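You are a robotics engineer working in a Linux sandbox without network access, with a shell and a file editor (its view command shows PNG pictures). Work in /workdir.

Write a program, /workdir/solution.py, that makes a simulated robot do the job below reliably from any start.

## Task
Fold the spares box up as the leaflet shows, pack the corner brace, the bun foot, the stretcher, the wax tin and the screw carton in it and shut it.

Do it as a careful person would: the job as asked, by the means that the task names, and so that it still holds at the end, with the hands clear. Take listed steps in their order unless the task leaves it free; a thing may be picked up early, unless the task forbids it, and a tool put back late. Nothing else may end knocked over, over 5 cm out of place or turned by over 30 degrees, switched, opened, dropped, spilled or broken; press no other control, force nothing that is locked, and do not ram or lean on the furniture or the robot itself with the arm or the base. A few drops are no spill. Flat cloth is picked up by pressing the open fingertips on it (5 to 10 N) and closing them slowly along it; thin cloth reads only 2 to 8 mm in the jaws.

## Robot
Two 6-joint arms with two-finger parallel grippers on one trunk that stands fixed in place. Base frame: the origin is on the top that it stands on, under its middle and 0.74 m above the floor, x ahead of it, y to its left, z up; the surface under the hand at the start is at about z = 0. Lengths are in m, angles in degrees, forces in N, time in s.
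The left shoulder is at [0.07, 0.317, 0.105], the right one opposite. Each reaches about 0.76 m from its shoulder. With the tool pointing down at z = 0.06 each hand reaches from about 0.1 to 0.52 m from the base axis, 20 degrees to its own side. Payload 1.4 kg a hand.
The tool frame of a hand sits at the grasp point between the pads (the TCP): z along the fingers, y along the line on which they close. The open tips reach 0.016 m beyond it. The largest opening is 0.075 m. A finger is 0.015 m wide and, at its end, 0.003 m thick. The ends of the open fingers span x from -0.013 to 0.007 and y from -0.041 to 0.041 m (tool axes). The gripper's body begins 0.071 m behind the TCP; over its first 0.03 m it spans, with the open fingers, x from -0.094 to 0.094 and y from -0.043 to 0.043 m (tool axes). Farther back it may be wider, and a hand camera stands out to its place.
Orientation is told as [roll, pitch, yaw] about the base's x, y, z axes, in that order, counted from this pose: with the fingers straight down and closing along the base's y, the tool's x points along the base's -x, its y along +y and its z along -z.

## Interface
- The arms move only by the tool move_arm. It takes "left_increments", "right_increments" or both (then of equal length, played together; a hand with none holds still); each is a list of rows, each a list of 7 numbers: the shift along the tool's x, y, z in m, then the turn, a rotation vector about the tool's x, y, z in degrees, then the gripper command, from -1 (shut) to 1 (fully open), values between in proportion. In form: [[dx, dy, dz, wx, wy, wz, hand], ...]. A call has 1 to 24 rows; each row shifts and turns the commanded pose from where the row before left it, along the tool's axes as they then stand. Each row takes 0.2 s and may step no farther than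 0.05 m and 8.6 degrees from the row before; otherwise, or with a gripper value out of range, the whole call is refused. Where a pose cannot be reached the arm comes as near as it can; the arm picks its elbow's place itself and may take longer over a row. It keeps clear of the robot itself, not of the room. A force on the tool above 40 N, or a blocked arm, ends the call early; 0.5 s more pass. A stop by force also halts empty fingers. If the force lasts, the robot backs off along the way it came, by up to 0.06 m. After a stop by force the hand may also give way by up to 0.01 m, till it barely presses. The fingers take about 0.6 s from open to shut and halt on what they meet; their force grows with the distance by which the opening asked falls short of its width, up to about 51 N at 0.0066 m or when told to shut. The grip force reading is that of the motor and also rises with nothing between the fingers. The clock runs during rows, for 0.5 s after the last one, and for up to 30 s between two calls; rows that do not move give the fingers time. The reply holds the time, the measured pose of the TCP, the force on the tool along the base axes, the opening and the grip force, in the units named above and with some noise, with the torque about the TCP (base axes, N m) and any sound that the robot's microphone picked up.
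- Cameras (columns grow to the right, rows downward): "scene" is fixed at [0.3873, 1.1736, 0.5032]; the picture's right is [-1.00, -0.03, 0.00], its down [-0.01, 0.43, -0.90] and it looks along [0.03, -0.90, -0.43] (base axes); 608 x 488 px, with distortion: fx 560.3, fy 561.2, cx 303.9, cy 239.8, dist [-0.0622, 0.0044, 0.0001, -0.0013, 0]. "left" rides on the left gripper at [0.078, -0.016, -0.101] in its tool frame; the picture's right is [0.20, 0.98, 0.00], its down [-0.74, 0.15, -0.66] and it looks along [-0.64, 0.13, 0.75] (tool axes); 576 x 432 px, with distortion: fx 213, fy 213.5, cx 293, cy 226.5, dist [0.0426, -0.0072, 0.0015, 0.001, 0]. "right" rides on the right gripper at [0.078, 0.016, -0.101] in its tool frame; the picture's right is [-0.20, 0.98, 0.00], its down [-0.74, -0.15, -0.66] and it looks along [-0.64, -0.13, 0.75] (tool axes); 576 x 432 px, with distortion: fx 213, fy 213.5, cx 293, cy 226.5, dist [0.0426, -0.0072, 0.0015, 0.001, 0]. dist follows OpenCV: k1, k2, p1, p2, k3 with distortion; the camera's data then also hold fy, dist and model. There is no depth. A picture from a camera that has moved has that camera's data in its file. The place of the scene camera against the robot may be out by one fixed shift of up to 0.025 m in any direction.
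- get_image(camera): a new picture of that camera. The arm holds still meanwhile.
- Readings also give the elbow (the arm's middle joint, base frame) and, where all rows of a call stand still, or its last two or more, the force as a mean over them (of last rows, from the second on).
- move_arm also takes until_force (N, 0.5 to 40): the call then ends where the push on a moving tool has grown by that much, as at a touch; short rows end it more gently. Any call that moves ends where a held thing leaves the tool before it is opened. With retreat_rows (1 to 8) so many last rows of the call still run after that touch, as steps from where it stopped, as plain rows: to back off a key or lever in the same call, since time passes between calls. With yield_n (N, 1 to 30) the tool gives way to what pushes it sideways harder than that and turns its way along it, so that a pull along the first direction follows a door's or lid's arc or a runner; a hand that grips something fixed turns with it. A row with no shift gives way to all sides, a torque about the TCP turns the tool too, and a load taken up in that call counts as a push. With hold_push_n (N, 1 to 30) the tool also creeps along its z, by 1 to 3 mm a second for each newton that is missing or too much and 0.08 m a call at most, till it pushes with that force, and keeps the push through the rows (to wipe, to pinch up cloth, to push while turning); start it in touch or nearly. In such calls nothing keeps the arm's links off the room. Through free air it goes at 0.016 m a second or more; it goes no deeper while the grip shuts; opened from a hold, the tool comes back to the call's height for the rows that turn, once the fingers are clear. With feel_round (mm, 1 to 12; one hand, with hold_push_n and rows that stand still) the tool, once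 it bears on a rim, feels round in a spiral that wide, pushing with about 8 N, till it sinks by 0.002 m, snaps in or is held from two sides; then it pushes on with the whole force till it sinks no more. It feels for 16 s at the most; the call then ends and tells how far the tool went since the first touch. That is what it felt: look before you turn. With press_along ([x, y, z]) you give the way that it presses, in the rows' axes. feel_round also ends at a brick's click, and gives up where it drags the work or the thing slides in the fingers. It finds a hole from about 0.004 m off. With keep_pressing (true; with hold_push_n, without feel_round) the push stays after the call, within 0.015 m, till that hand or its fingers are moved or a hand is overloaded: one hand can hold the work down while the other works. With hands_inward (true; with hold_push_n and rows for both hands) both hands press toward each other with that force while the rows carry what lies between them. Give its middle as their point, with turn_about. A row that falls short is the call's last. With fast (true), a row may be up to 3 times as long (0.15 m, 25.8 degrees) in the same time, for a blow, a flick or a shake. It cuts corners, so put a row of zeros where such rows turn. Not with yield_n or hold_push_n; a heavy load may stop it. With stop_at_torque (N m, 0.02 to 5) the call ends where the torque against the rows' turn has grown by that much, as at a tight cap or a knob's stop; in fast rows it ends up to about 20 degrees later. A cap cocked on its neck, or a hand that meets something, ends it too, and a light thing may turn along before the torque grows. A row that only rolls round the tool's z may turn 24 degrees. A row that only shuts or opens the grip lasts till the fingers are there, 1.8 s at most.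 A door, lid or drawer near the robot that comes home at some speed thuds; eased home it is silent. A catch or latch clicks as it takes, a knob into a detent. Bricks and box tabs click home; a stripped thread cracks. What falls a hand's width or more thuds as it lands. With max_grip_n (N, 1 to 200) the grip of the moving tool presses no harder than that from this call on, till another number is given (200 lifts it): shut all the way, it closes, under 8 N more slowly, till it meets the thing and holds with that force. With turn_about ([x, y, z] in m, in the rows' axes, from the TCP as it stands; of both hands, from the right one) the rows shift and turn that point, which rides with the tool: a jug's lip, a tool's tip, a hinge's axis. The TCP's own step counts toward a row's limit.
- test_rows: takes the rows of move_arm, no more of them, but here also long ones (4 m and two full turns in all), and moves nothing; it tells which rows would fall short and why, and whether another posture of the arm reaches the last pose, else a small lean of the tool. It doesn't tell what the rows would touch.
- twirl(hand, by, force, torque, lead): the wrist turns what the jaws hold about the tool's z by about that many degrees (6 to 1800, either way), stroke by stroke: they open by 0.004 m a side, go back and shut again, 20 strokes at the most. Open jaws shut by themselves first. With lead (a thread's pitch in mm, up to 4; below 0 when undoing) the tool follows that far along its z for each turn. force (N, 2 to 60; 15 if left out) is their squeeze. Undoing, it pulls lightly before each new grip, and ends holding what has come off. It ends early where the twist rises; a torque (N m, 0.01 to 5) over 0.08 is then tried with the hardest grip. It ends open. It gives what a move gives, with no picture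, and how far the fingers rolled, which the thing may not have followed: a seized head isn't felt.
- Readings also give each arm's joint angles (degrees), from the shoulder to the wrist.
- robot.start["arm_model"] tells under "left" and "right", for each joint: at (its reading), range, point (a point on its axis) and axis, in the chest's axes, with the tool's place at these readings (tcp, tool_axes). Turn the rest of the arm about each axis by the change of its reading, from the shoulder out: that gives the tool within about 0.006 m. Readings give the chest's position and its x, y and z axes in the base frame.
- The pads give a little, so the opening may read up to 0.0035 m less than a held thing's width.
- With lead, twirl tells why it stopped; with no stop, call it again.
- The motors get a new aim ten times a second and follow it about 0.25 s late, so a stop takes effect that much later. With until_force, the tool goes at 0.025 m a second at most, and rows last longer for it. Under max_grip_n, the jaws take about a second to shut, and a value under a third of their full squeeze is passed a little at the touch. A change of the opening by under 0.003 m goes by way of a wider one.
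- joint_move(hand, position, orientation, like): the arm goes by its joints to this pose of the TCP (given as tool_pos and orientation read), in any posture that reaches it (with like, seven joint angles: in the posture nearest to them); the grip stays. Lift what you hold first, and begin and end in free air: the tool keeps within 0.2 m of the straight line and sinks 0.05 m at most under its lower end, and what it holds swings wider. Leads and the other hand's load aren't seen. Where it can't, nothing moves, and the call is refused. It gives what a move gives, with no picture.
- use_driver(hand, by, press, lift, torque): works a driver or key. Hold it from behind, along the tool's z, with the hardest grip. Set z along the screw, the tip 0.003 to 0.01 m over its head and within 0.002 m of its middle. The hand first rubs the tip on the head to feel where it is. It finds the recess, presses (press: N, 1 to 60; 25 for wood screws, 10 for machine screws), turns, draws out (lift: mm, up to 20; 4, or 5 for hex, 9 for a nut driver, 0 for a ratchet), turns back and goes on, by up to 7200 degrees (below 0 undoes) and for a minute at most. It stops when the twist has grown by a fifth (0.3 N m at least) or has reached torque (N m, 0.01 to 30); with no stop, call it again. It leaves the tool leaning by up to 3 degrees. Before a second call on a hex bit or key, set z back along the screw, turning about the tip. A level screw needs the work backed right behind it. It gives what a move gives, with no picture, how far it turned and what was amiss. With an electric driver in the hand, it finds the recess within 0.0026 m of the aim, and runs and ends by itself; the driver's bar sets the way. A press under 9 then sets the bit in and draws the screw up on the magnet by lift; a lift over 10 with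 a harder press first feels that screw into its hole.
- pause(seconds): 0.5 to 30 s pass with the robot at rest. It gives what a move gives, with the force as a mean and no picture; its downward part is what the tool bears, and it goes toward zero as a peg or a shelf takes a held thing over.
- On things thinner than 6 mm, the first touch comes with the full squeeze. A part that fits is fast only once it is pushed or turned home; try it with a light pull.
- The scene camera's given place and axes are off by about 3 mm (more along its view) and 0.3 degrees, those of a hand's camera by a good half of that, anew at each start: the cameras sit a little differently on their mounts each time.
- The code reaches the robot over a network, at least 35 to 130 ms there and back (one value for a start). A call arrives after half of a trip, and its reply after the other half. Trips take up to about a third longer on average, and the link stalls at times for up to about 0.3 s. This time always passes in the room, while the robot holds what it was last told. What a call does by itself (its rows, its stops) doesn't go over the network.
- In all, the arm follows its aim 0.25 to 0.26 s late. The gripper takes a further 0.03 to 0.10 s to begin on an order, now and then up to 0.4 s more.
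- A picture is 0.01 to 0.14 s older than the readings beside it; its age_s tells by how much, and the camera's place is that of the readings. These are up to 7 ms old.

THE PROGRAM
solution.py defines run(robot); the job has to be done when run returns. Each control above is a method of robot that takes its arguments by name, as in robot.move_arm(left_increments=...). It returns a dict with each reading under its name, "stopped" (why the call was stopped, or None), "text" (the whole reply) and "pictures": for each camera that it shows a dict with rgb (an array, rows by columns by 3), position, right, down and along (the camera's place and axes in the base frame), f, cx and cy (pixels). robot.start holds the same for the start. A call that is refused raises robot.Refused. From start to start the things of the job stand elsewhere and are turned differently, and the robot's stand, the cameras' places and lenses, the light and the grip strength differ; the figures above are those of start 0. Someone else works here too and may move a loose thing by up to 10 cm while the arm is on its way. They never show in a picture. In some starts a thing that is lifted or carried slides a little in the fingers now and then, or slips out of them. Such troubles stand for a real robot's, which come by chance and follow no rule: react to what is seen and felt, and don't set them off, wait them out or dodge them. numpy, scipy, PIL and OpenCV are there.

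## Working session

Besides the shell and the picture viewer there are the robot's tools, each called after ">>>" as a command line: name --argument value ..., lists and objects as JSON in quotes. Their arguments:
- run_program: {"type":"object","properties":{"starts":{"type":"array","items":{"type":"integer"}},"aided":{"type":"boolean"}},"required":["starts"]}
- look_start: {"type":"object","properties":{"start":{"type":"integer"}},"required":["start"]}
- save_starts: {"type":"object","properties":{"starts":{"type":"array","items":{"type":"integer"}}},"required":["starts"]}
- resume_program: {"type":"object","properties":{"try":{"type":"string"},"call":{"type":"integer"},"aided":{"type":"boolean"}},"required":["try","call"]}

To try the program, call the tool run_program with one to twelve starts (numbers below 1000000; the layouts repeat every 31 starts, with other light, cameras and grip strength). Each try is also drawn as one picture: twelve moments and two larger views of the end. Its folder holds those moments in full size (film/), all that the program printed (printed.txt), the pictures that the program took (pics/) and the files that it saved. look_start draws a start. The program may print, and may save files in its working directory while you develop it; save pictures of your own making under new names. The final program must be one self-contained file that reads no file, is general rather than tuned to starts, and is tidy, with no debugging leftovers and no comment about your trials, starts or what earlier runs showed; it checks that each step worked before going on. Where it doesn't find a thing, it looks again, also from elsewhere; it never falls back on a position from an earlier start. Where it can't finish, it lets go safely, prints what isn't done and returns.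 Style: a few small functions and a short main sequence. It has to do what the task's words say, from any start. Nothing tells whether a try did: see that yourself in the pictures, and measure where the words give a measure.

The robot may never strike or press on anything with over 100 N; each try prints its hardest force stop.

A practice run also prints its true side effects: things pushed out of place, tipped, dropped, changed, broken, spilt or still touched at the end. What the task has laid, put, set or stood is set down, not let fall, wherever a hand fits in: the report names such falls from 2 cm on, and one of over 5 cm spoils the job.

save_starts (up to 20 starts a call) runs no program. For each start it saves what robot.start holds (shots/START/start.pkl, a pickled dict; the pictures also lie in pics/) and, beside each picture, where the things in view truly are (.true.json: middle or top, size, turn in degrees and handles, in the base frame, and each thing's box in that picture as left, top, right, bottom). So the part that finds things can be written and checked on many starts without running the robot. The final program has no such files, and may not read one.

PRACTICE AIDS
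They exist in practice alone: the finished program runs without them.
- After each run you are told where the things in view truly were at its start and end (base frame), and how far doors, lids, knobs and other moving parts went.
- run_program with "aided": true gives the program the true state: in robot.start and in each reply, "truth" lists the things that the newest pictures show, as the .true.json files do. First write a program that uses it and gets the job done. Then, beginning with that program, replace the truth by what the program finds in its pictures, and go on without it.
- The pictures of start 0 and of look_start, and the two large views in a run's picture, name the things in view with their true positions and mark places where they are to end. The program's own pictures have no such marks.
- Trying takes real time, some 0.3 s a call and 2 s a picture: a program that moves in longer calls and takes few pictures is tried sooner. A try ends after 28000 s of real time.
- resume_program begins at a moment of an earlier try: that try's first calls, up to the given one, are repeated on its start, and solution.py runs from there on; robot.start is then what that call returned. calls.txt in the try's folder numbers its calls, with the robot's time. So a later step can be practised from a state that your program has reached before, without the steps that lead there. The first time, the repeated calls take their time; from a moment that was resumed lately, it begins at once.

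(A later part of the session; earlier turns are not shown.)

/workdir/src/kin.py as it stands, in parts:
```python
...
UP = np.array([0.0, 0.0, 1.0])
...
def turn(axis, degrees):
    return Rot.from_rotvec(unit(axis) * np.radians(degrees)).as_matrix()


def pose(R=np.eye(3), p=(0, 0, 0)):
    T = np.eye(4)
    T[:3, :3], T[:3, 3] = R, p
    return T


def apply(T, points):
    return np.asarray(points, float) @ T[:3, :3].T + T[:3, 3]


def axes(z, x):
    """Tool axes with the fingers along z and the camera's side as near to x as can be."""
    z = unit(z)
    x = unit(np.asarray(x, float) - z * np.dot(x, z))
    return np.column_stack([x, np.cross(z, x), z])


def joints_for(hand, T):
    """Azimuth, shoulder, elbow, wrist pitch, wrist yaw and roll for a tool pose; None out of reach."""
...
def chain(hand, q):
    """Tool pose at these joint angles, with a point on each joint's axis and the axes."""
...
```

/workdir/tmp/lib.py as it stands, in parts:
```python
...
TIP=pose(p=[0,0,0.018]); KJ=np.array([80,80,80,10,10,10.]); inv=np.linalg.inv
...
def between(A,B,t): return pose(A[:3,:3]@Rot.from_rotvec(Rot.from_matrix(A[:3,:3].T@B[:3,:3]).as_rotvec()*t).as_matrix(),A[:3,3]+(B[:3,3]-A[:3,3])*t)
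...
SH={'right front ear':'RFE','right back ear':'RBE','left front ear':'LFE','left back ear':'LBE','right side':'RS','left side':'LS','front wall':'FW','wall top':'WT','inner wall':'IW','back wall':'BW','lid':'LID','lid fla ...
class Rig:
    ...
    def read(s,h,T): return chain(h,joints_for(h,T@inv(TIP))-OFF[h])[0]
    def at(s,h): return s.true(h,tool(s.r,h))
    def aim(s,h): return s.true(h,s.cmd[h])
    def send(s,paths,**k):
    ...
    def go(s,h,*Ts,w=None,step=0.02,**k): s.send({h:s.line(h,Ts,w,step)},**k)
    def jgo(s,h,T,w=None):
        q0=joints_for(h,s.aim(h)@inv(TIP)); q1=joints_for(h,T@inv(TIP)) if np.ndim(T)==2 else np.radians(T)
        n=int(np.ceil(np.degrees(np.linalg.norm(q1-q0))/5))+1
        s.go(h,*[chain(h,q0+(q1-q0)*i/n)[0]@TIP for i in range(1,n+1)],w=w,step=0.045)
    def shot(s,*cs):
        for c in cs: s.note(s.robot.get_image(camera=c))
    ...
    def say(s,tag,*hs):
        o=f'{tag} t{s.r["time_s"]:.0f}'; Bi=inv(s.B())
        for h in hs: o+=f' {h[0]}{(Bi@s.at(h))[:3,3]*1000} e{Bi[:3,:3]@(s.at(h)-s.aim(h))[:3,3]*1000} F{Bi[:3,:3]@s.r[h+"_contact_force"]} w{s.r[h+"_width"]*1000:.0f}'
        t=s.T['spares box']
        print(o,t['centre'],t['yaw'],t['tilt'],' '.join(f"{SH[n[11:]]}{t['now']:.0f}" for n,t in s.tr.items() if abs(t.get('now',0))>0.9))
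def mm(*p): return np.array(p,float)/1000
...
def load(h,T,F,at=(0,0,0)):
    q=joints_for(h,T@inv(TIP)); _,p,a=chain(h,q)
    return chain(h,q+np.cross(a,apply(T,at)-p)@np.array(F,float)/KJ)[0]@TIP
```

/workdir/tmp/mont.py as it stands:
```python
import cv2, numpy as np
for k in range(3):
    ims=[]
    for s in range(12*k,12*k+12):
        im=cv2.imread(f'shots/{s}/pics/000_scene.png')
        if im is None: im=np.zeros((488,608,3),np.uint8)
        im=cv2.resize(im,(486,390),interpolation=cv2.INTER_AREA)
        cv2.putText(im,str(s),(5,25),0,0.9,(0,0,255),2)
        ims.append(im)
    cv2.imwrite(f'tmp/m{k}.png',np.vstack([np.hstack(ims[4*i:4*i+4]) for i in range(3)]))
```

```bash
cd /workdir && cat tmp/lay.py tmp/leaf.py tmp/fit2.py tmp/fake.py mont.py; python3 -c "
import pickle
L=pickle.load(open('tmp/layouts.pkl','rb')); print(type(L)); print(L[0])"
```

```text
import json,glob,pickle,numpy as np
for s in range(31):
    T={}
    for f in glob.glob(f'shots/{s}/pics/*.true.json'):
        for t in json.load(open(f))['things']: T[t['name']]=t
    st=pickle.load(open(f'shots/{s}/start.pkl','rb'))
    o=f'{s:2d} '
    for n in ['spares box','corner brace','bun foot','stretcher','wax tin','screw carton','tape measure']:
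        t=T.get(n)
        o+=(f"{n.split()[-1][:4]} {t['centre'][0]:.2f},{t['centre'][1]:.2f},{t['yaw']:4.0f}| " if t else f'{n.split()[-1][:4]} -----|')
    print(o, np.round(st['pictures']['scene']['position'],1))
S={}
for s in range(31):
    for f in glob.glob(f'shots/{s}/pics/*.true.json'):
        for t in json.load(open(f))['things']: S.setdefault(t['name'],set()).add(tuple(t.get('size',[])))
for k,v in S.items(): print(k,v)
__name__='x'
exec(open('tmp/fit2.py').read())
import json,glob
def flat(x,y,a): return pose(turn(UP,a),[x,y,0])
def sample(img,px): 
    return cv2.remap(img,px[...,0].astype(np.float32),px[...,1].astype(np.float32),cv2.INTER_LINEAR,borderMode=cv2.BORDER_REPLICATE)
def place(P,X):
    c,s=np.cos(np.radians(X[:,2:3])),np.sin(np.radians(X[:,2:3]))
    return np.stack([X[:,:1]+c*P[:,0]-s*P[:,1],X[:,1:2]+s*P[:,0]+c*P[:,1],0*c+P[:,2]],-1)
def leaflet(V):
    g=cv2.GaussianBlur(V.rgb.astype(np.float32),(0,0),1.); f=np.log(g.min(2)+10)+0*g[...,0]
    def ring(m):
        t=np.linspace(-1,1,16); a=np.r_[t*.19,t*.19,0*t+.21+m,0*t-.21-m]; b=np.r_[0*t-m,0*t+.297+m,.148+.13*t,.148+.13*t]
        return np.c_[a,-.096+b*.46,b*.888]
    rng=np.random.default_rng(0); X=rng.uniform([.35,-.15,-165],[.7,.2,-105],(20000,3))
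    for m in [.015,.012,.008,.005,.004]:
        d=sample(f,V.project(place(ring(-m),X)))-sample(f,V.project(place(ring(m),X)))
        sc=np.clip(d,-.1,.35).mean(1); o=np.argsort(-sc)[:20]; best=X[o[0]]
        X=np.repeat(X[o],150,0)+rng.normal(size=(3000,3))*[m*.7,m*.7,m*200]
    return best,sc.max()
L={}
ims=[]
for s in range(31):
    st=pickle.load(open(f'shots/{s}/start.pkl','rb')); V=View(st['pictures']['scene'])
    T={}
    for f in glob.glob(f'shots/{s}/pics/*.true.json'):
        for t in json.load(open(f))['things']: T[t['name']]=t
    b,sc=leaflet(V); print(s,b.round(3),round(sc,2),T.get('leaflet',{}).get('centre'),T.get('leaflet',{}).get('yaw'),end=' | ')
    T['leaflet']=dict(centre=[b[0],b[1],.133],yaw=b[2],size=[.42,.193,.265]); L[s]=T
    im=np.full((330,300,3),255,np.uint8); px=lambda P:np.int32(np.c_[225-P[:,1]*-300*-1*0.83,290-P[:,0]*250]*[1,1]+[-30,0])
    for n,t in T.items():
        if 'size' in t and 'box' not in n:
            cv2.polylines(im,[px(apply(flat(*t['centre'][:2],t['yaw']),np.array([[1,1,0],[1,-1,0],[-1,-1,0],[-1,1,0]])*t['size']/2))],True,(0,160,0) if 'tape' in n else (0,0,200))
    t=T['spares box']; O=np.array(HALF+[(-a,b) for a,b in HALF[::-1]])/1000
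    cv2.polylines(im,[px(apply(flat(*t['centre'][:2],t['yaw']+180),np.c_[O,0*O[:,0]]))],True,(200,0,0))
    for c,r in [((0,0),.045),((.06,.3),.04),((.06,-.3),.04)]: cv2.circle(im,tuple(px(np.array([c]))[0].tolist()),int(r*250),(0,0,0))
    cv2.putText(im,str(s),(5,100),0,.6,(0,0,0)); ims.append(im[80:])
pickle.dump(L,open('tmp/layouts.pkl','wb'))
ims+=[ims[0]*0]*5
cv2.imwrite('tmp/a.png',np.vstack([np.hstack(ims[6*i:6*i+6]) for i in range(6)]))
exec(open('src/kin.py').read()+open('src/cam.py').read())
import pickle,sys
from scipy.optimize import least_squares
from scipy.ndimage import map_coordinates
np.set_printoptions(suppress=True,linewidth=200)
DOWN = np.diag([-1., 1, -1])
def tool(r,h): return pose(Rot.from_euler('xyz',r[h+'_orientation'],degrees=True).as_matrix()@DOWN, r[h+'_tool_pos'])
HALF=[(0,-336),(80,-336),(91,-293),(97,-293),(97,-286.5),(139,-270),(139,-187),(126,-163),(113,-147),(100,-141),(103.7,-141.5),(141,-141.5),(151,-121),(151,-81),(152.7,-80),(152.7,80),(151,81),(151,121),(141,141.5),(103.7,141.5),(98.5,142),(96,192.5),(72,192.5),(70,196),(42,196),(40,192.5),(0,192.5)]
SEG=[(a,b) for a,b in zip(HALF,HALF[1:])]+[((74,76),(38,76)),((38,80.5),(74,80.5))]
pts=[];nn=[];sid=[]
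for k,(a,b) in enumerate(SEG):
    a,b=np.array(a,float),np.array(b,float);L=np.linalg.norm(b-a)
    if L<14: continue
    n=int((L-4)/5); t=(2+(np.arange(n)+.5)/n*(L-4))/L
    for m in [1,-1]:
        pts+=list((a+(b-a)*t[:,None])*[m,1]); nn+=[np.array([b[1]-a[1],a[0]-b[0]])/L*[m,1]]*n; sid+=[k]*n
PB=np.c_[np.array(pts)/1000,np.full(len(pts),0.003)];NB=np.c_[nn,np.zeros(len(nn))];sid=np.array(sid)
def small(x): return pose(Rot.from_rotvec(x[:3]).as_matrix(),x[3:6])
def match(V,T,B,rng):
    P=apply(B,PB); N=NB@B[:3,:3].T
    g=cv2.GaussianBlur(V.rgb.astype(np.float32),(0,0),0.7); ch=g[...,0]-g[...,2] if rng>4 else g[...,0]-0.3*g[...,2]; h,w=ch.shape
    px=V.project(P,T); tn=V.project(P+np.cross(UP,N)*0.001,T)-px; n=np.c_[tn[:,1],-tn[:,0]]; n/=np.linalg.norm(n,axis=1)[:,None]+1e-9
    n*=np.sign(((V.project(P+N*0.001,T)-px)*n).sum(1))[:,None]
    s=np.arange(-rng-2,rng+2.1,0.5); q=px[:,None]+n[:,None]*s[:,None]
    c=map_coordinates(ch,[q[...,1],q[...,0]],order=1,mode='nearest')
    d=c[:,:-4]-c[:,4:]; k=np.clip(d[:,2:-2].argmax(1)+2,1,d.shape[1]-2); i=np.arange(len(k))
    off=s[k+2]+0.25*(d[i,k+1]-d[i,k-1])/(2*d[i,k]-d[i,k+1]-d[i,k-1]+1e-6).clip(1e-3)
    tg=px+n*off[:,None]
    ok=(d[i,k]>12)&(px[:,0]>4)&(px[:,0]<w-5)&(px[:,1]>4)&(px[:,1]<h-5)&(abs(off)<rng)
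    if V.mask is not None: ok&=map_coordinates(V.mask,[tg[:,1],tg[:,0]],order=0)+map_coordinates(V.mask,[px[:,1],px[:,0]],order=0)==0
    return ok,tg[ok],n[ok],((T[:3,3]-P)*N).sum(1)[ok]>0
def gravity(h,q):
    T,p,a=chain(h,q)
    ms=[(1.47,(p[1]+p[2])/2,1),(0.98,(p[2]+p[3])/2,2),(0.47,(p[3]+p[4])/2,3),(0.4,p[4],4),(0.7,p[5]+T[:3,2]*0.08+T[:3,0]*0.01,5)]
    return np.array([sum(np.cross(c-p[j],-UP*m*9.81)@a[j] for m,c,l in ms if l>=j) for j in range(6)])
def solve(f,h,verbose=True):
    s,B0,log=pickle.load(open(f,'rb'))
    X=np.linalg.inv(pose(np.array(s['arm_model'][h]['tool_axes']).T,s[h+'_tool_pos']))@View(s['pictures'][h]).T
    X[:3,:3]=Rot.from_matrix(X[:3,:3]).as_matrix()
    Vs=[View(r['pictures'][h]) for r in log if r['hand']==h]
    mask=cv2.dilate((np.percentile([V.rgb.mean(2) for V in Vs],85,axis=0)<95).astype(np.uint8),np.ones((9,9)))
    for V in Vs: V.mask=mask; V.q=joints_for(h,V.T@np.linalg.inv(X)); V.g=gravity(h,V.q)
    n=len(Vs); ns=len(SEG)
    sig=np.r_[[np.radians(3)]*6,[0.01,0.003,0.003,0.02,0.02,0.02],[0.004]*3,[0.002]*3,[0.005,0.001,0.001],[0.001]*ns,0.002]; G=len(sig)
    def cam(x,i,e): V=Vs[i]; return chain(h,V.q+x[:6]+x[6:12]*V.g+e)[0]@X@small(x[12:18])
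    def box(x): return B0@small([0,0,x[18],x[19],x[20],0])
    x=np.zeros(G); E=np.zeros((n,6))
    for rng,se in [(30,.05),(30,.05),(20,.05),(10,.1),(6,.3),(4,.3),(3,.3),(3,.3)]:
        H=np.diag(1/np.r_[sig,[np.radians(se)]*(6*n)]**2); gvec=H@np.r_[x,E.ravel()]; rs=[]
        for i,V in enumerate(Vs):
            ok,tg,nr,face=match(V,cam(x,i,E[i]),box(x),rng)
            def res(z):
                P=PB[ok]+NB[ok]*z[21:21+ns][sid[ok]][:,None]+np.outer(face,UP)*z[G-1]
                return ((V.project(apply(box(z),P),cam(z,i,z[G:]))-tg)*nr).sum(1)
            z=np.r_[x,E[i]]; r=res(z); J=np.array([(res(z+d*1e-6)-r)/1e-6 for d in np.eye(G+6)]).T
            w=1/(1+(r/max(.4,rng/8))**2)/0.5**2; ix=np.r_[:G,G+6*i:G+6*i+6]
            H[np.ix_(ix,ix)]+=J.T@(J*w[:,None]); gvec[ix]+=J.T@(w*r); rs.append(np.median(abs(r)))
        d=-np.linalg.solve(H,gvec); x+=d[:G]; E+=d[G:].reshape(n,6)
    print(h,'off',np.degrees(x[:6]).round(2),'sag deg/Nm',np.degrees(x[6:12]).round(2),'cam',np.degrees(x[12:15]).round(2),(x[15:18]*1000).round(1),'box',(x[18:21]*1000).round(1), 'rms',np.degrees(E.std(0)).round(2))
    print('seg',(x[21:]*1000).round(1))
    if verbose:
      for i,V in enumerate(Vs): print(round(rs[i],2),np.degrees(E[i]).round(2),np.degrees(V.q-Vs[i-1].q).round(),V.g[1:].round(2))
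    return x,E,Vs
if __name__=='__main__': solve(sys.argv[1],sys.argv[2])
exec(open('solution.py').read())
import json,os,io,contextlib
class Fake:
    def __init__(s):
        s.start=pickle.load(open('runs/005_start0/log.pkl','rb'))[0]; s.T={h:tool(s.start,h) for h in FOOT}; s.r=dict(s.start); s.r['text']='time_s'; del s.r['pictures']
    def move_arm(s,**k):
        for h in FOOT:
            for r in k.get(h+'_increments',[]): s.T[h]=s.T[h]@pose(Rot.from_rotvec(r[3:6],degrees=True).as_matrix(),r[:3])
            s.r[h+'_width']=0.06; s.r[h+'_tool_pos']=s.T[h][:3,3]; s.r[h+'_orientation']=Rot.from_matrix(s.T[h][:3,:3]@DOWN).as_euler('xyz',degrees=True)
        return dict(s.r)
    def pause(s,**k): return s.r
    def get_image(s,camera): return {}
f=Fake(); os.chdir('tmp')
with contextlib.redirect_stdout(io.StringIO()): run(f)
print('dry run ok')
import sys,cv2,numpy as np,glob,os
# usage: mont.py out cols scale files...
out,cols,sc=sys.argv[1],int(sys.argv[2]),float(sys.argv[3])
ims=[]
for f in sys.argv[4:]:
    im=cv2.imread(f)
    if im.shape[0]==432: im=im[::-1,::-1].copy()
    c=np.zeros((488,608,3),np.uint8); im=im[:488,:608]; c[:im.shape[0],:im.shape[1]]=im
    c=cv2.resize(c,None,fx=sc,fy=sc,interpolation=cv2.INTER_AREA if sc<1 else cv2.INTER_CUBIC)
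    cv2.putText(c,os.path.basename(f)[:-4],(3,14),0,0.5,(0,255,255),1); ims.append(c)
while len(ims)%cols: ims.append(ims[0]*0)
cv2.imwrite(out,np.vstack([np.hstack(ims[i:i+cols]) for i in range(0,len(ims),cols)]))
<class 'dict'>
{'spares box': {'name': 'spares box', 'centre': [0.322, 0.347, 0.002], 'size': [0.203, 0.168, 0.003], 'yaw': 147.0, 'tilt': 0, 'foot_top_z': [0.0, 0.003], 'box': [43, 127, 205, 265]}, 'corner brace': {'name': 'corner brace', 'centre': [0.435, 0.632, 0.016], 'size': [0.084, 0.036, 0.031], 'yaw': -178.0, 'tilt': 0, 'foot_top_z': [0.0, 0.031], 'box': [303, 276, 329, 313]}, 'spares box inside': {'name': 'spares box inside', 'top': [0.321, 0.346, 0.003], 'size': [0.176, 0.131], 'yaw': 147.0}, 'bun foot': {'name': 'bun foot', 'centre': [0.523, 0.565, 0.014], 'size': [0.052, 0.052, 0.028], 'yaw': -6.0, 'tilt': 0, 'foot_top_z': [0.0, 0.028], 'box': [260, 302, 285, 323]}, 'stretcher': {'name': 'stretcher', 'centre': [0.657, 0.497, 0.011], 'size': [0.16, 0.021, 0.021], 'yaw': -155.0, 'tilt': 0, 'foot_top_z': [0.0, 0.021], 'box': [222, 318, 247, 336]}, 'wax tin': {'name': 'wax tin', 'centre': [0.284, -0.018, 0.011], 'size': [0.052, 0.052, 0.021], 'yaw': -149.0, 'tilt': 0, 'foot_top_z': [0.0, 0.021]}, 'screw carton': {'name': 'screw carton', 'centre': [0.14, -0.204, 0.013], 'size': [0.062, 0.04, 0.026], 'yaw': -78.0, 'tilt': 0, 'foot_top_z': [0.0, 0.026]}, 'spares box right front ear': {'name': 'spares box right front ear', 'centre': [0.275, 0.509, 0.002], 'handles': [[0.291, 0.525, 0.002]], 'moves': 'turns', 'axis': [0.84, -0.55, 0.0], 'pivot': [0.259, 0.485, 0.002], 'now': -0.0, 'shut_open': [90.0, 0.0], 'box': [230, 195, 276, 237]}, 'spares box right side': {'name': 'spares box right side', 'centre': [0.215, 0.417, 0.002], 'moves': 'turns', 'axis': [0.55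, 0.84, 0.0], 'pivot': [0.237, 0.403, 0.002], 'now': 0.0, 'shut_open': [90.0, 0.0], 'box': [74, 84, 246, 208]}, 'spares box right back ear': {'name': 'spares box right back ear', 'centre': [0.156, 0.325, 0.002], 'handles': [[0.147, 0.305, 0.002]], 'moves': 'turns', 'axis': [-0.84, 0.55, 0.0], 'pivot': [0.171, 0.35, 0.002], 'now': 0.0, 'shut_open': [90.0, 0.0], 'box': [-13, 34, 86, 128]}, 'tape measure': {'name': 'tape measure', 'centre': [0.198, -0.071, 0.019], 'size': [0.08, 0.066, 0.038], 'yaw': -49.0, 'tilt': 0, 'foot_top_z': [0.0, 0.038]}, 'spares box front wall': {'name': 'spares box front wall', 'centre': [0.382, 0.439, 0.002], 'moves': 'turns', 'axis': [0.84, -0.55, 0.0], 'pivot': [0.368, 0.418, 0.002], 'now': -0.0, 'shut_open': [90.0, 0.0], 'box': [219, 219, 257, 268]}, 'spares box wall top': {'name': 'spares box wall top', 'centre': [0.397, 0.463, 0.002], 'moves': 'turns', 'axis': [0.84, -0.55, 0.0], 'pivot': [0.396, 0.46, 0.002], 'now': -0.0, 'shut_open': [90.0, 0.0], 'box': [217, 237, 259, 274]}, 'spares box inner wall': {'name': 'spares box inner wall', 'centre': [0.413, 0.487, 0.002], 'handles': [[0.422, 0.501, 0.002]], 'moves': 'turns', 'axis': [0.84, -0.55, 0.0], 'pivot': [0.399, 0.466, 0.002], 'now': -0.0, 'shut_open': [90.0, 0.0], 'box': [212, 239, 282, 300]}, 'spares box back wall': {'name': 'spares box back wall', 'centre': [0.262, 0.255, 0.002], 'moves': 'turns', 'axis': [-0.84, 0.55, 0.0], 'pivot': [0.276, 0.277, 0.002], 'now': -0.0, 'shut_open': [90.0, 0.0], 'box': [-9, 83, 73, 236]}, 'spares box right lid wing': {'name': 'spares box right lid wing', 'centre': [0.105, 0.229, 0.002], 'handles': [[0.086, 0.227, 0.002]], 'moves': 'turns', 'axis': [0.55, 0.84, 0.0], 'pivot': [0.123, 0.221, 0.002], 'now': 0.0, 'shut_open': [90.0, 0.0]}, 'leaflet': {'centre':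 [np.float64(0.5811531550622757), np.float64(0.10442178611287763), 0.133], 'yaw': np.float64(-139.83292100005684), 'size': [0.42, 0.193, 0.265]}}
```

```bash
cd /workdir && cat > tmp/lay2.py <<'E'
exec(open('src/kin.py').read())
import pickle
def flat(x,y,a): return pose(turn(UP,a),[x,y,0])
HALF=[(0,-336),(80,-336),(91,-293),(97,-293),(97,-286.5),(139,-270),(139,-187),(126,-163),(113,-147),(100,-141),(103.7,-141.5),(141,-141.5),(151,-121),(151,-81),(152.7,-80),(152.7,80),(151,81),(151,121),(141,141.5),(103.7,141.5),(98.5,142),(96,192.5),(72,192.5),(70,196),(42,196),(40,192.5),(0,192.5)]
L=pickle.load(open('tmp/layouts.pkl','rb')); ims=[]
for s,T in L.items():
    t=T['leaflet']; Lf=flat(*t['centre'][:2],t['yaw']); F=np.linalg.inv(flat(.06,.3,t['yaw']+90))
    im=np.full((330,230,3),255,np.uint8); px=lambda P:np.int32((apply(F,P)[:,:2]*[1,-1])*230+[40,170])
    for n,t in T.items():
        if 'size' in t and 'box' not in n:
            cv2.polylines(im,[px(apply(flat(*t['centre'][:2],t['yaw']),np.array([[1,1,0],[1,-1,0],[-1,-1,0],[-1,1,0]])*t['size']/2))],True,(0,160,0) if 'tape' in n else (0,0,200))
    t=T['spares box']; O=np.array(HALF+[(-a,b) for a,b in HALF[::-1]])/1000; B=flat(*t['centre'][:2],t['yaw']+180)
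    cv2.polylines(im,[px(apply(B,np.c_[O,0*O[:,0]]))],True,(200,0,0))
    for c,r in [((0,0,0),.045),((.06,.3,0),.04),((.06,-.3,0),.04)]: cv2.circle(im,tuple(px(np.array([c]))[0].tolist()),int(r*230),(0,0,0))
    cv2.putText(im,str(s),(5,20),0,.6,(0,0,0)); ims.append(im)
    b=F@B; print(s,'leaf edge u,v',((F@Lf)[:2,3]*1000-[96,0]).round(),'box',(b[:2,3]*1000).round(),round(np.degrees(np.arctan2(b[1,0],b[0,0]))),'corr',round(T['leaflet']['yaw']+180),end=' |\n'[s%2+1])
ims+=[ims[0]*0]
cv2.imwrite('tmp/a.png',np.vstack([np.hstack(ims[8*i:8*i+8]) for i in range(4)]))
E
python3 tmp/lay2.py
```

```text
0 leaf edge u,v [390. 272.] box [133. 231.] 17 corr 40|1 leaf edge u,v [398. 152.] box [126. 180.] 16 corr 42
2 leaf edge u,v [375. 158.] box [ 40. 184.] 31 corr 28|3 leaf edge u,v [458. 119.] box [167. 138.] -14 corr 46
4 leaf edge u,v [377. 338.] box [108. 237.] 26 corr 37|5 leaf edge u,v [452. 190.] box [176. 193.] -15 corr 45
6 leaf edge u,v [459.  78.] box [133. 182.] 13 corr 48|7 leaf edge u,v [450. 113.] box [198. 101.] 2 corr 45
8 leaf edge u,v [361. 347.] box [136. 213.] -18 corr 38|9 leaf edge u,v [395. 154.] box [167. 170.] 15 corr 43
10 leaf edge u,v [389. 148.] box [191. 222.] -1 corr 46|11 leaf edge u,v [402. 122.] box [126. 176.] 18 corr 49
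12 leaf edge u,v [449. 124.] box [204. 117.] -3 corr 48|13 leaf edge u,v [410. 239.] box [201. 223.] -34 corr 48
14 leaf edge u,v [396.  94.] box [177. 132.] 9 corr 48|15 leaf edge u,v [431. 196.] box [156. 234.] 17 corr 47
16 leaf edge u,v [329. 314.] box [124. 238.] 14 corr 32|17 leaf edge u,v [437. 187.] box [119. 243.] -17 corr 45
18 leaf edge u,v [442. 127.] box [193. 138.] 1 corr 43|19 leaf edge u,v [409. 224.] box [152. 275.] -5 corr 40
20 leaf edge u,v [439. 207.] box [127. 198.] 11 corr 48|21 leaf edge u,v [412. 114.] box [176. 112.] -3 corr 46
22 leaf edge u,v [411. 146.] box [210. 206.] -24 corr 55|23 leaf edge u,v [427. 132.] box [220. 192.] -36 corr 48
24 leaf edge u,v [415. 172.] box [201. 173.] -23 corr 52|25 leaf edge u,v [441.  95.] box [170. 212.] 26 corr 59
26 leaf edge u,v [423. 222.] box [186. 247.] -35 corr 48|27 leaf edge u,v [412. 153.] box [186. 181.] -25 corr 52
28 leaf edge u,v [417. 313.] box [166. 251.] -1 corr 41|29 leaf edge u,v [423. 191.] box [129. 183.] 16 corr 47
30 leaf edge u,v [397. 285.] box [ 99. 203.] -30 corr 42|
```

View /workdir/tmp/a.png

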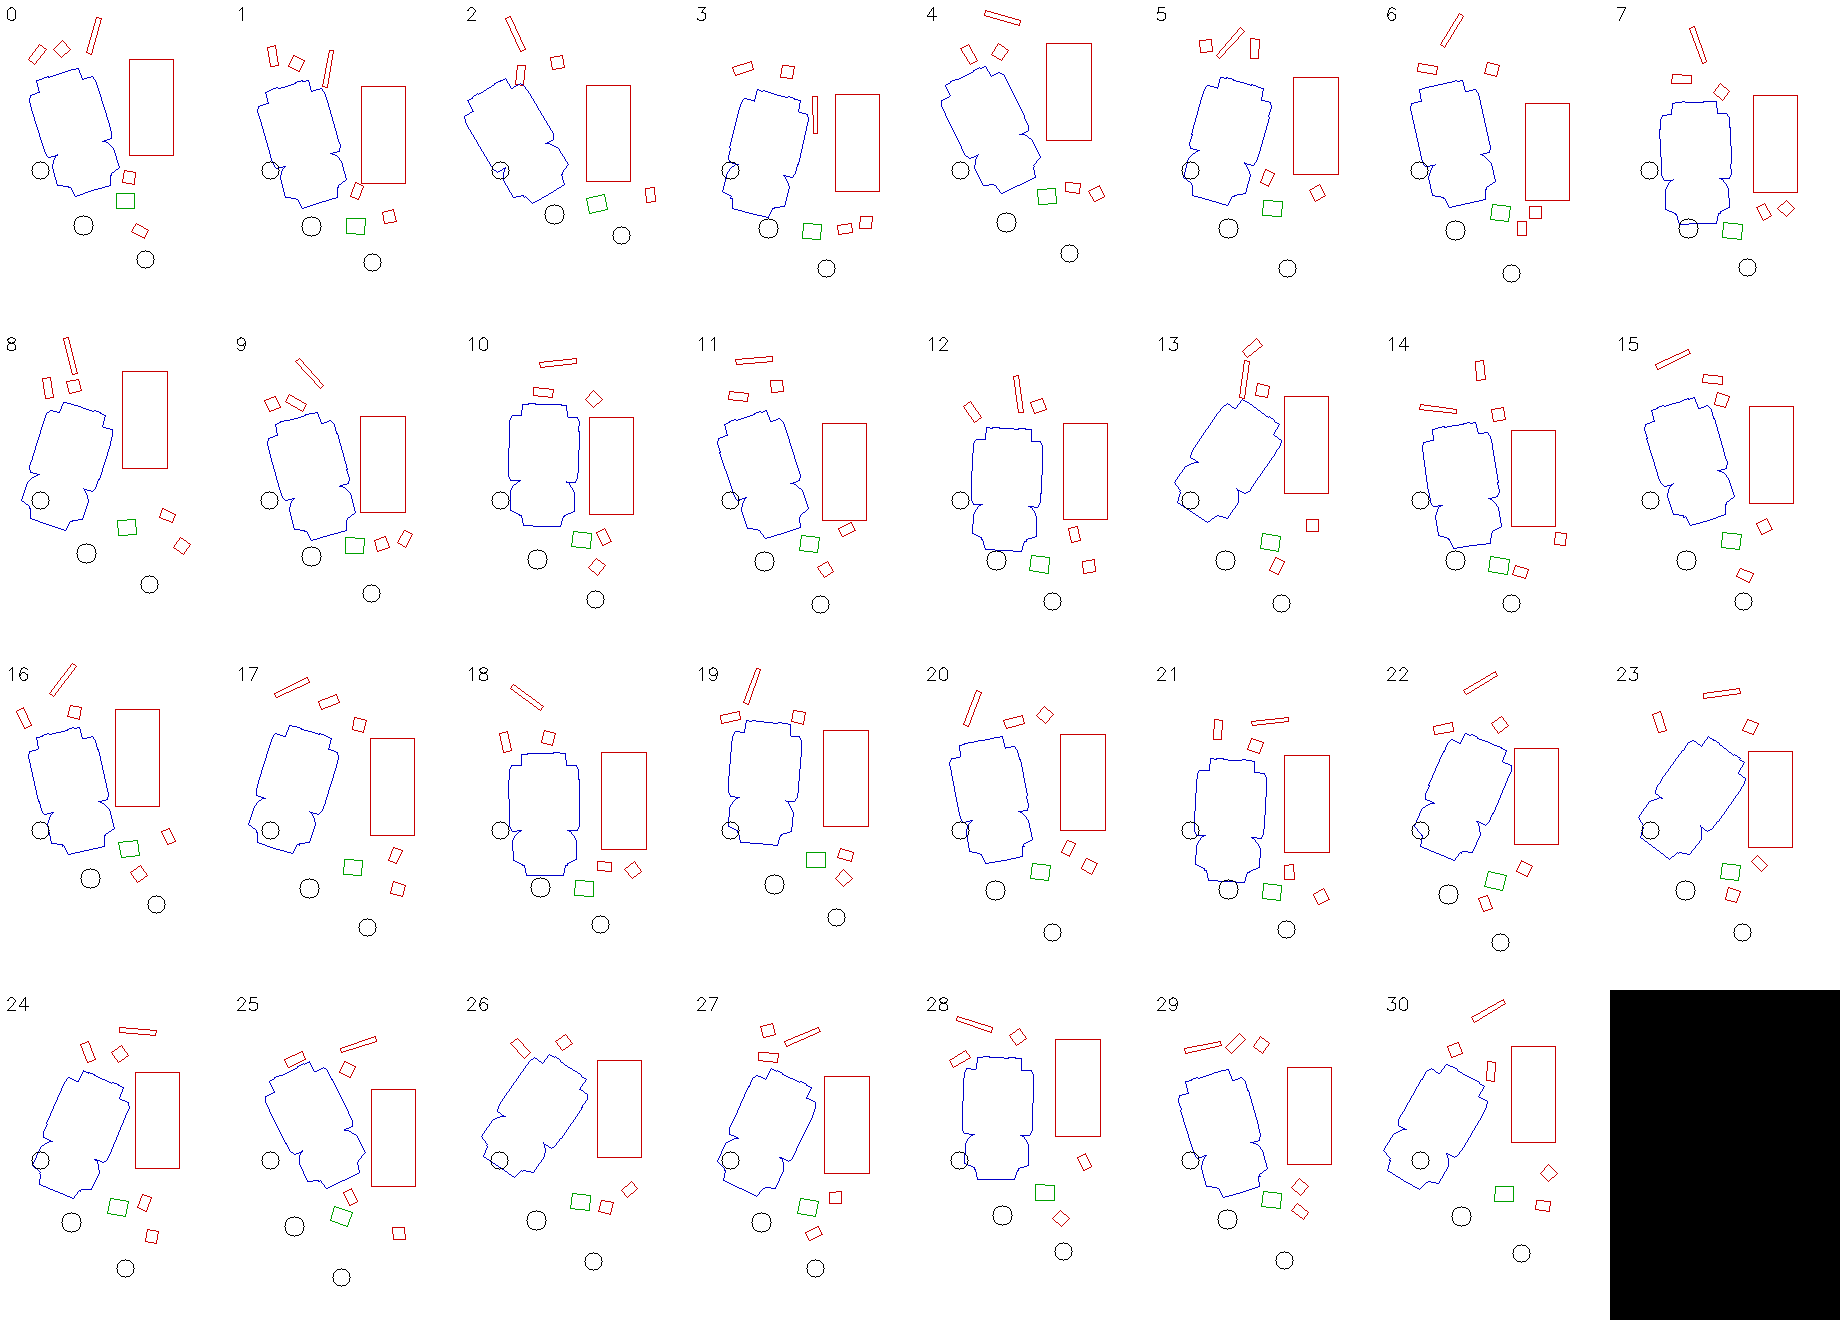

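```bash
cd /workdir && cat > tmp/ops.py <<'E'

def load(h,T,F,at=(0,0,0)):
    q=joints_for(h,T@inv(TIP)); _,p,a=chain(h,q)
    return chain(h,q+np.cross(a,apply(T,at)-p)@np.array(F,float)/KJ)[0]@TIP
FLAPS={'left side':((101.5,0),(1,0),51.5),'right side':((-101.5,20),(-1,0),51.5),'inner wall':((0,135),(0,1),57),'lid flap':((0,-292.3),(0,-1),44),'left lid wing':((97,-225),(1,0),43),'right lid wing':((-97,-225),(-1,0),43)}
class Fold:
  def __init__(s,g,h,name,sgn,tilt=0,FA=21):
    s.g,s.h,s.name,s.FA=g,h,name,FA
    c,o,s.L=FLAPS[name]; s.out=np.array([*o,0.]); s.c=mm(*c,0); s.al=np.cross(s.out,UP)
    s.S=axes([0,0,-1],s.al*sgn)@turn([0,1,0],tilt); s.sA=-np.sign(s.S[:,1]@s.out); s.B=g.B()
  def P(s,dA,zA,phi,w,FA=0,FB=0,Fu=0):
    h,B=s.h,s.B; Rm=turn(s.al,phi)@s.S; w=w/1000
    T=B@pose(Rm,s.c-s.out*dA/1000+UP*zA/1000-s.sA*Rm[:,1]*w/2)
    q=joints_for(h,T@inv(TIP)); _,p,a=chain(h,q)
    tq=np.cross(a,apply(T,[0,s.sA*w/2,0])-p)@(B[:3,:3]@(-Fu*s.out-FA*UP))+np.cross(a,apply(T,[0,-s.sA*w/2,0])-p)@[0,0,-FB]
    return chain(h,q+tq/KJ)[0]@TIP
  def G(s,th,r=25,B=None): return (s.B if B is None else B)@pose(turn(s.al,th)@s.S,s.c+mm(0,0,1.5)+turn(s.al,th)@UP*r/1000)
  def rep(s,t):
    g,h=s.g,s.h; T=inv(g.B())@g.at(h); w=g.r[h+'_width']; A=apply(T,[0,s.sA*w/2,0])-s.c
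    ang=' '.join(f"{SH[n[11:]]}{t['now']:.0f}" for n,t in g.tr.items() if abs(t.get('now',0))>0.9 and (n[11:]==s.name or s.name=='inner wall' and n[11:] in('wall top','front wall')))
    print(f"|{t} d{-A@s.out*1000:.0f} z{A[2]*1000:.0f} p{np.degrees(np.arcsin(T[:3,2]@s.out)):.0f} w{w*1000:.0f} g{g.r[h+'_finger_force']:.0f} F{np.linalg.norm(g.r[h+'_contact_force']):.0f} {ang}",end=' ')
  def erect(s,d=10,roll=42,passes=6):
    g,h,P,FA=s.g,s.h,s.P,s.FA; w0=min(s.L+d+8,75); print(s.name)
    g.jgo(h,P(d,75,-2,w0),w=w0/1000); g.go(h,P(d,10,-2,w0))
    g.go(h,P(d,0,-2,w0,3,1),step=.004)
    g.go(h,P(d,-2,-2,w0,FA,3)); s.rep('down'); w=s.L+d
    for k in range(passes):
        g.go(h,P(d,-2,-2,w,FA,3,3),w=0,max_grip_n=18); w=g.r[h+'_width']*1000
        g.go(h,*[P(d,-2,f,w,FA,-2,3) for f in np.linspace(3,roll,8)],step=.03); d=min(d,3)
        g.go(h,*[P(d,-2,roll,w,FA,-2,3)]*12,**({'max_grip_n':35} if k>1 else {})); s.rep('roll')
        if k and g.r[h+'_width']<0.02: break
        w=max(w,s.L); g.go(h,P(d,-2,roll,w+6,FA),w=(w+6)/1000)
        g.go(h,*[P(d,-2,f,w+6,FA) for f in np.linspace(roll,-2,8)],P(d,-2,-2,w+6,FA,3),step=.03); s.rep('back'); print()
        w-=3
    s.open(d,roll if g.r[h+'_width']<0.02 else 0,35)
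  def open(s,d,p0,p1):
    g,h,P=s.g,s.h,s.P; w0=g.r[h+'_width']*1000; s.w1=min(75,(s.L-7)/np.sin(np.radians(35)))
    g.send({h:[(P(d,-2,p0+(p1-p0)*t,w0+(s.w1-w0)*t,s.FA*.6),(w0+(s.w1-w0)*t)/1000) for t in np.linspace(0,1,10)[1:]]},max_grip_n=200)
    g.go(h,P(d,10,p1,s.w1)); s.rep('open'); print()
  def over(s,th,rest=75,p1=42):
    g,h,P,FA=s.g,s.h,s.P,s.FA; s.B=g.B(); w1=s.w1; sd,cd=lambda a:np.sin(np.radians(a)),lambda a:np.cos(np.radians(a))
    d=w1*cd(35)-w1*sd(35)*cd(rest)/sd(rest)-7
    g.go(h,P(d,10,35,w1)); g.go(h,P(d,0,35,w1,3),step=.004); g.go(h,P(d,-2,35,w1,FA)); s.rep('press')
    w2=(d*sd(th)+2)/sd(th-p1)
    path=[(P(d,-2,35+(p1-35)*min(1,2*t),w1+(w2-w1)*t,FA),(w1+(w2-w1)*t)/1000) for t in np.linspace(0,1,12)[1:]]
    g.send({h:path+path[-1:]*13},max_grip_n=200); s.rep(f'over{th}')
    s.open(d,p1,35); s.d=d
  def leave(s):
    g,h=s.g,s.h; T=g.aim(h).copy(); T[2,3]+=.06; g.go(h,T); s.B=g.B(); g.jgo(h,s.G(0,80)); g.say('end')
  def carry(s,B1):
    g,h=s.g,s.h; s.B=g.B(); g.jgo(h,s.G(0,80),w=.05); g.go(h,s.G(0)); g.go(h,s.G(0),w=0,max_grip_n=200)
    g.go(h,*[s.G(0,B=between(s.B,B1,t)) for t in np.linspace(0,1,12)]); g.go(h,g.aim(h),w=.04); g.go(h,s.G(0,80,B1)); g.say('carried')
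L,R='left','right'
E
cat > tmp/exp4.py <<'E'
def run(robot):
    g=Rig(robot)
    g.jgo(R,[25,-15,85,70,0,0]); g.jgo(R,[65,25,75,70,0,0]); g.shot('right')
    f=Fold(g,L,'left side',1); f.erect(); f.over(150); f.leave(); g.shot('scene','left')
    f.carry(flat(.06,.3,-50)@flat(.2,.21,10))
    g.jgo(L,Fold(g,L,'right side',-1).G(0,80)); g.shot('left')
    f=Fold(g,L,'right side',-1); f.erect(); f.over(160); f.leave(); g.shot('scene','left')
E
cat > b.sh <<'E'
cat src/kin.py src/cam.py tmp/lib.py tmp/ops.py tmp/$1.py > solution.py
E
sh b.sh exp4; python3 tmp/fake.py
```

```text
Traceback (most recent call last):
  File "/workdir/tmp/fake.py", line 14, in <module>
    with contextlib.redirect_stdout(io.StringIO()): run(f)
                                                    ~~~^^^
  File "<string>", line 232, in run
  File "<string>", line 221, in leave
  File "<string>", line 154, in go
  File "<string>", line 137, in send
Exception: reach left [258.  412.4  91.5] [ 0.3  0.3  1.7  1.6  0.5 -0.8]
```

>>> run_program --starts '[0]' --aided true

```text
start 0: the program crashed; ended at 115 s after 61 calls; force stops 1, the hardest at 40 N; side effects: none; picture: runs/015_start0/film.png
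truly, at the start (base frame, m): spares box middle [0.322, 0.347, 0.002], turned 147.0 degrees; corner brace middle [0.435, 0.632, 0.016], turned -178.0 degrees; spares box inside top [0.321, 0.346, 0.003], turned 147.0 degrees; bun foot middle [0.523, 0.565, 0.014], turned -6.0 degrees; stretcher middle [0.657, 0.497, 0.011], turned -155.0 degrees; wax tin middle [0.284, -0.018, 0.011], turned -149.0 degrees; screw carton middle [0.14, -0.204, 0.013], turned -78.0 degrees; spares box right front ear middle [0.275, 0.509, 0.002], turned to -0.0 degrees (shut 90.0, open 0.0); spares box right side middle [0.215, 0.417, 0.002], turned to 0.0 degrees (shut 90.0, open 0.0); spares box right back ear middle [0.156, 0.325, 0.002], turned to 0.0 degrees (shut 90.0, open 0.0); tape measure middle [0.198, -0.071, 0.019], turned -49.0 degrees; spares box front wall middle [0.382, 0.439, 0.002], turned to -0.0 degrees (shut 90.0, open 0.0); spares box wall top middle [0.397, 0.463, 0.002], turned to -0.0 degrees (shut 90.0, open 0.0); spares box inner wall middle [0.413, 0.487, 0.002], turned to -0.0 degrees (shut 90.0, open 0.0); spares box back wall middle [0.262, 0.255, 0.002], turned to -0.0 degrees (shut 90.0, open 0.0); spares box right lid wing middle [0.105, 0.229, 0.002], turned to 0.0 degrees (shut 90.0, open 0.0)
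truly, at the end (base frame, m): spares box middle [0.342, 0.294, 0.002], turned 139.0 degrees; corner brace middle [0.435, 0.632, 0.016], turned -178.0 degrees; spares box inside top [0.34, 0.292, 0.003], turned 139.0 degrees; bun foot middle [0.523, 0.565, 0.014], turned -6.0 degrees; stretcher middle [0.657, 0.497, 0.011], turned -155.0 degrees; wax tin middle [0.286, -0.026, 0.011], turned -145.0 degrees; screw carton middle [0.14, -0.204, 0.013], turned -78.0 degrees; spares box right side middle [0.245, 0.376, 0.005], turned to 7.4 degrees (shut 90.0, open 0.0); spares box right front ear middle [0.317, 0.46, 0.005], turned to 0.3 degrees (shut 90.0, open 0.0); spares box front wall middle [0.413, 0.377, 0.002], turned to 0.1 degrees (shut 90.0, open 0.0); spares box left lid wing middle [0.288, 0.053, 0.002], turned to 0.1 degrees (shut 90.0, open 0.0); spares box lid flap middle [0.137, 0.055, 0.002], turned to 0.0 degrees (shut 90.0, open 0.0); spares box right back ear middle [0.174, 0.293, 0.005], turned to 0.5 degrees (shut 90.0, open 0.0); spares box lid middle [0.202, 0.131, 0.002], turned to -0.1 degrees (shut 90.0, open 0.0); spares box wall top middle [0.432, 0.399, 0.002], turned to -0.1 degrees (shut 90.0, open 0.0); tape measure middle [0.198, -0.071, 0.019], turned -49.0 degrees
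truly, parts that move: spares box right front ear turns from 90 (shut) to 0 (open) degrees: -0 at the start, -0 to 0.3 on the way, 0.3 at the end; spares box right side turns from 90 (shut) to 0 (open) degrees: 0 at the start, 0 to 7.4 on the way, 7.4 at the end; spares box right back ear turns from 90 (shut) to 0 (open) degrees: 0 at the start, 0 to 0.5 on the way, 0.5 at the end; spares box front wall turns from 90 (shut) to 0 (open) degrees: -0 at the start, -0 to 0.4 on the way, 0.1 at the end; spares box wall top turns from 90 (shut) to 0 (open) degrees: -0 at the start, -0.1 to -0 on the way, -0.1 at the end; spares box inner wall turns from 90 (shut) to 0 (open) degrees: -0 at the start, -0 to -0 on the way, -0 at the end; spares box back wall turns from 90 (shut) to 0 (open) degrees: -0 at the start, -0 to 0.2 on the way, 0.1 at the end; spares box right lid wing turns from 90 (shut) to 0 (open) degrees: 0 at the start, 0 to 0 on the way, 0 at the end
left side
|down d11 z-3 p-2 w70 g0 F24  |roll d6 z-2 p36 w0 g0 F16 LS15 |back d5 z-3 p-2 w69 g0 F25 LS15 
|roll d0 z-3 p41 w45 g14 F18 LS60 |back d-3 z-3 p-0 w62 g0 F24 LS25 
|roll d2 z-2 p38 w2 g31 F17 LS129 |open d1 z10 p35 w75 g0 F3 LS69 
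|press d48 z-2 p33 w74 g0 F23 LS69 |over150 d50 z-4 p41 w24 g0 F23 LS69 |open d45 z10 p35 w75 g0 F2 LS69 
end t64 [0.324, 0.346, 0.002] 147.0 0 LS69
carried t73 [0.342, 0.291, 0.002] 139.0 0 LS69
right side
|down d8 z-2 p-1 w69 g0 F25     ! ['stopped in row 1 (left hand): the force on the tool passed its limit at 40 N (the readings are from after the stop); the commanded pose is now the measured one']
|roll d5 z-1 p37 w0 g38 F16  |back d3 z-3 p-1 w65 g0 F26  
|roll d-1 z-1 p38 w0 g0 F16 RS7 |open d1 z5 p36 w75 g0 F2 RS7 
|press d45 z-1 p34 w74 g0 F24 RS7 |over160 d46 z-2 p41 w17 g0 F24 RS7 |open d41 z5 p36 w75 g0 F1 RS7 
Traceback (most recent call last):
  File "solution.py", line 232, in run
    f=Fold(g,L,'right side',-1); f.erect(); f.over(160); f.leave(); g.shot('scene','left')
                                                         ~~~~~~~^^
  File "solution.py", line 221, in leave
    g,h=s.g,s.h; T=g.aim(h).copy(); T[2,3]+=.06; g.go(h,T); s.B=g.B(); g.jgo(h,s.G(0,80)); g.say('end')
                                                 ~~~~^^^^^
  File "solution.py", line 154, in go
    def go(s,h,*Ts,w=None,step=0.02,**k): s.send({h:s.line(h,Ts,w,step)},**k)
                                          ~~~~~~^^^^^^^^^^^^^^^^^^^^^^^^^^^^^
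  File "solution.py", line 137, in send
    if room(h,T@inv(TIP))<0: raise Exception(f'reach {h} {T[:3,3]*1000} {joints_for(h,T@inv(TIP))}')
                             ^^^^^^^^^^^^^^^^^^^^^^^^^^^^^^^^^^^^^^^^^^^^^^^^^^^^^^^^^^^^^^^^^^^^^^^
Exception: reach left [287.7 365.7  71.5] [ 0.1  0.4  1.6  1.5  0.4 -0.9]
```

```bash
cd /workdir && python3 -c "
import pickle,numpy as np
L=pickle.load(open('runs/015_start0/log.pkl','rb'))
for c,r in L:
    if 10<r['time_s']<50 or 78<r['time_s']<102: print(r['time_s'],r['left_contact_force'],r['left_torque'],r['left_tool_pos'],r['left_width'],r['left_finger_force'],r['stopped'] and 'STOP')
"; grep -n "get_image" runs/015_start0/calls.txt; sed -n 40,46p runs/015_start0/calls.txt; python3 mont.py tmp/a.png 3 0.8 $(ls runs/015_start0/pics/*.png | tail -3) $(ls runs/015_start0/film/* | sed -n '7p;9p;10p')
```

```text
10.8 [0.9, 0.0, 1.0] [0.05, 0.02, -0.01] [0.3932, 0.3466, 0.1031] 0.07 0.1 None
12.3 [0.4, 0.1, 0.7] [0.01, 0.01, -0.05] [0.4249, 0.279, 0.093] 0.07 0.0 None
13.7 [0.8, -0.1, 1.4] [0.03, 0.0, -0.02] [0.4267, 0.2782, 0.029] 0.07 0.0 None
15.2 [-0.1, -0.3, 4.7] [-0.03, -0.06, 0.02] [0.4264, 0.279, 0.0163] 0.0698 0.0 None
16.4 [-0.7, 0.4, 24.0] [0.18, 0.39, 0.04] [0.4266, 0.2794, 0.0141] 0.0698 0.1 None
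17.3 [2.1, -0.9, 22.5] [0.28, 0.56, -0.06] [0.4238, 0.2827, 0.0138] 0.0637 13.8 None
19.6 [4.6, 0.1, 16.6] [0.02, 0.05, -0.02] [0.4041, 0.2949, 0.0237] 0.0406 0.1 None
22.6 [-1.7, 2.7, 16.1] [-0.07, -0.09, 0.05] [0.3956, 0.2993, 0.0115] 0.0 0.1 None
23.8 [-0.3, -0.1, 21.3] [0.17, 0.3, 0.03] [0.415, 0.2869, 0.0317] 0.068 0.0 None
26.2 [-0.5, -0.3, 24.9] [0.45, 0.74, -0.01] [0.4343, 0.2752, 0.0142] 0.0694 0.1 None
27.1 [3.7, -0.2, 22.8] [0.29, 0.53, 0.03] [0.4282, 0.2802, 0.014] 0.0566 0.1 None
29.3 [4.7, -4.1, 16.3] [0.15, 0.15, 0.15] [0.4127, 0.2897, 0.0242] 0.0454 14.1 None
32.3 [2.9, -3.0, 17.9] [0.14, 0.11, 0.04] [0.4127, 0.2897, 0.0242] 0.0453 14.3 None
33.5 [1.6, -0.7, 18.8] [0.07, 0.13, 0.0] [0.4171, 0.2871, 0.0292] 0.0609 0.1 None
35.9 [0.4, 0.9, 24.1] [0.37, 0.58, -0.02] [0.4362, 0.2749, 0.0153] 0.0623 0.0 None
37.4 [1.3, -1.1, 22.9] [0.32, 0.41, -0.1] [0.4283, 0.2819, 0.0146] 0.0445 14.7 None
40.1 [2.9, -1.6, 17.8] [0.16, 0.08, 0.0] [0.4093, 0.2921, 0.0231] 0.0388 13.1 None
43.1 [1.6, 1.9, 17.0] [0.02, -0.03, -0.07] [0.3974, 0.2985, 0.0115] 0.0023 31.0 None
45.4 [-0.1, 0.7, 12.9] [0.14, 0.22, -0.05] [0.4237, 0.2818, 0.0343] 0.0742 0.0 None
46.8 [2.1, 1.5, 0.5] [0.04, -0.01, -0.04] [0.421, 0.2807, 0.0453] 0.075 0.1 None
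47.9 [1.8, -1.2, -0.2] [0.01, 0.02, 0.05] [0.3868, 0.3033, 0.045] 0.075 0.1 None
49.7 [-0.7, 2.0, 5.8] [0.12, 0.17, -0.01] [0.3825, 0.3029, 0.0358] 0.0748 0.1 None
79.3 [1.1, 0.0, -0.3] [-0.04, 0.04, 0.01] [0.2573, 0.3891, 0.0286] 0.0691 0.0 None
80.6 [-0.6, 1.3, 4.0] [-0.1, -0.1, 0.02] [0.2565, 0.3903, 0.0174] 0.0691 0.0 None
81.6 [-0.2, 0.1, 25.1] [-0.65, -0.61, 0.05] [0.2563, 0.3904, 0.0163] 0.0692 0.1 None
82.9 [-0.1, 0.0, 0.8] [-0.02, 0.0, 0.05] [0.2571, 0.3846, 0.0194] 0.0587 0.0 STOP
85.6 [-1.5, -1.2, 16.6] [-0.01, 0.03, -0.01] [0.287, 0.3673, 0.0206] 0.0141 0.1 None
88.5 [0.9, -2.6, 15.8] [-0.04, 0.16, 0.01] [0.2904, 0.3662, 0.016] 0.0 37.6 None
89.3 [2.0, -1.6, 24.0] [-0.31, -0.29, -0.02] [0.2737, 0.3801, 0.0367] 0.0636 0.0 None
91.7 [-1.3, 1.4, 25.9] [-0.61, -0.58, 0.01] [0.2541, 0.3946, 0.016] 0.065 0.1 None
93.2 [-3.2, 2.2, 26.3] [-0.44, -0.44, -0.02] [0.2591, 0.3906, 0.0155] 0.0534 15.5 None
95.7 [-2.0, 0.5, 18.2] [-0.06, 0.0, -0.04] [0.281, 0.3742, 0.0235] 0.0252 0.1 None
98.6 [-0.3, 0.6, 16.3] [-0.01, 0.14, 0.02] [0.2869, 0.3695, 0.0158] 0.0002 0.0 None
101.0 [2.0, 0.3, 15.3] [-0.23, -0.26, 0.04] [0.2639, 0.39, 0.039] 0.0741 0.1 None
3:3 5.4 s get_image
32:32 64.5 s get_image
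33:33 64.5 s get_image
41:41 76.5 s get_image
40 76.5 s move_arm
41 76.5 s get_image
42 77.9 s move_arm
43 79.3 s move_arm
44 80.6 s move_arm
45 81.6 s move_arm
46 82.9 s move_arm
```

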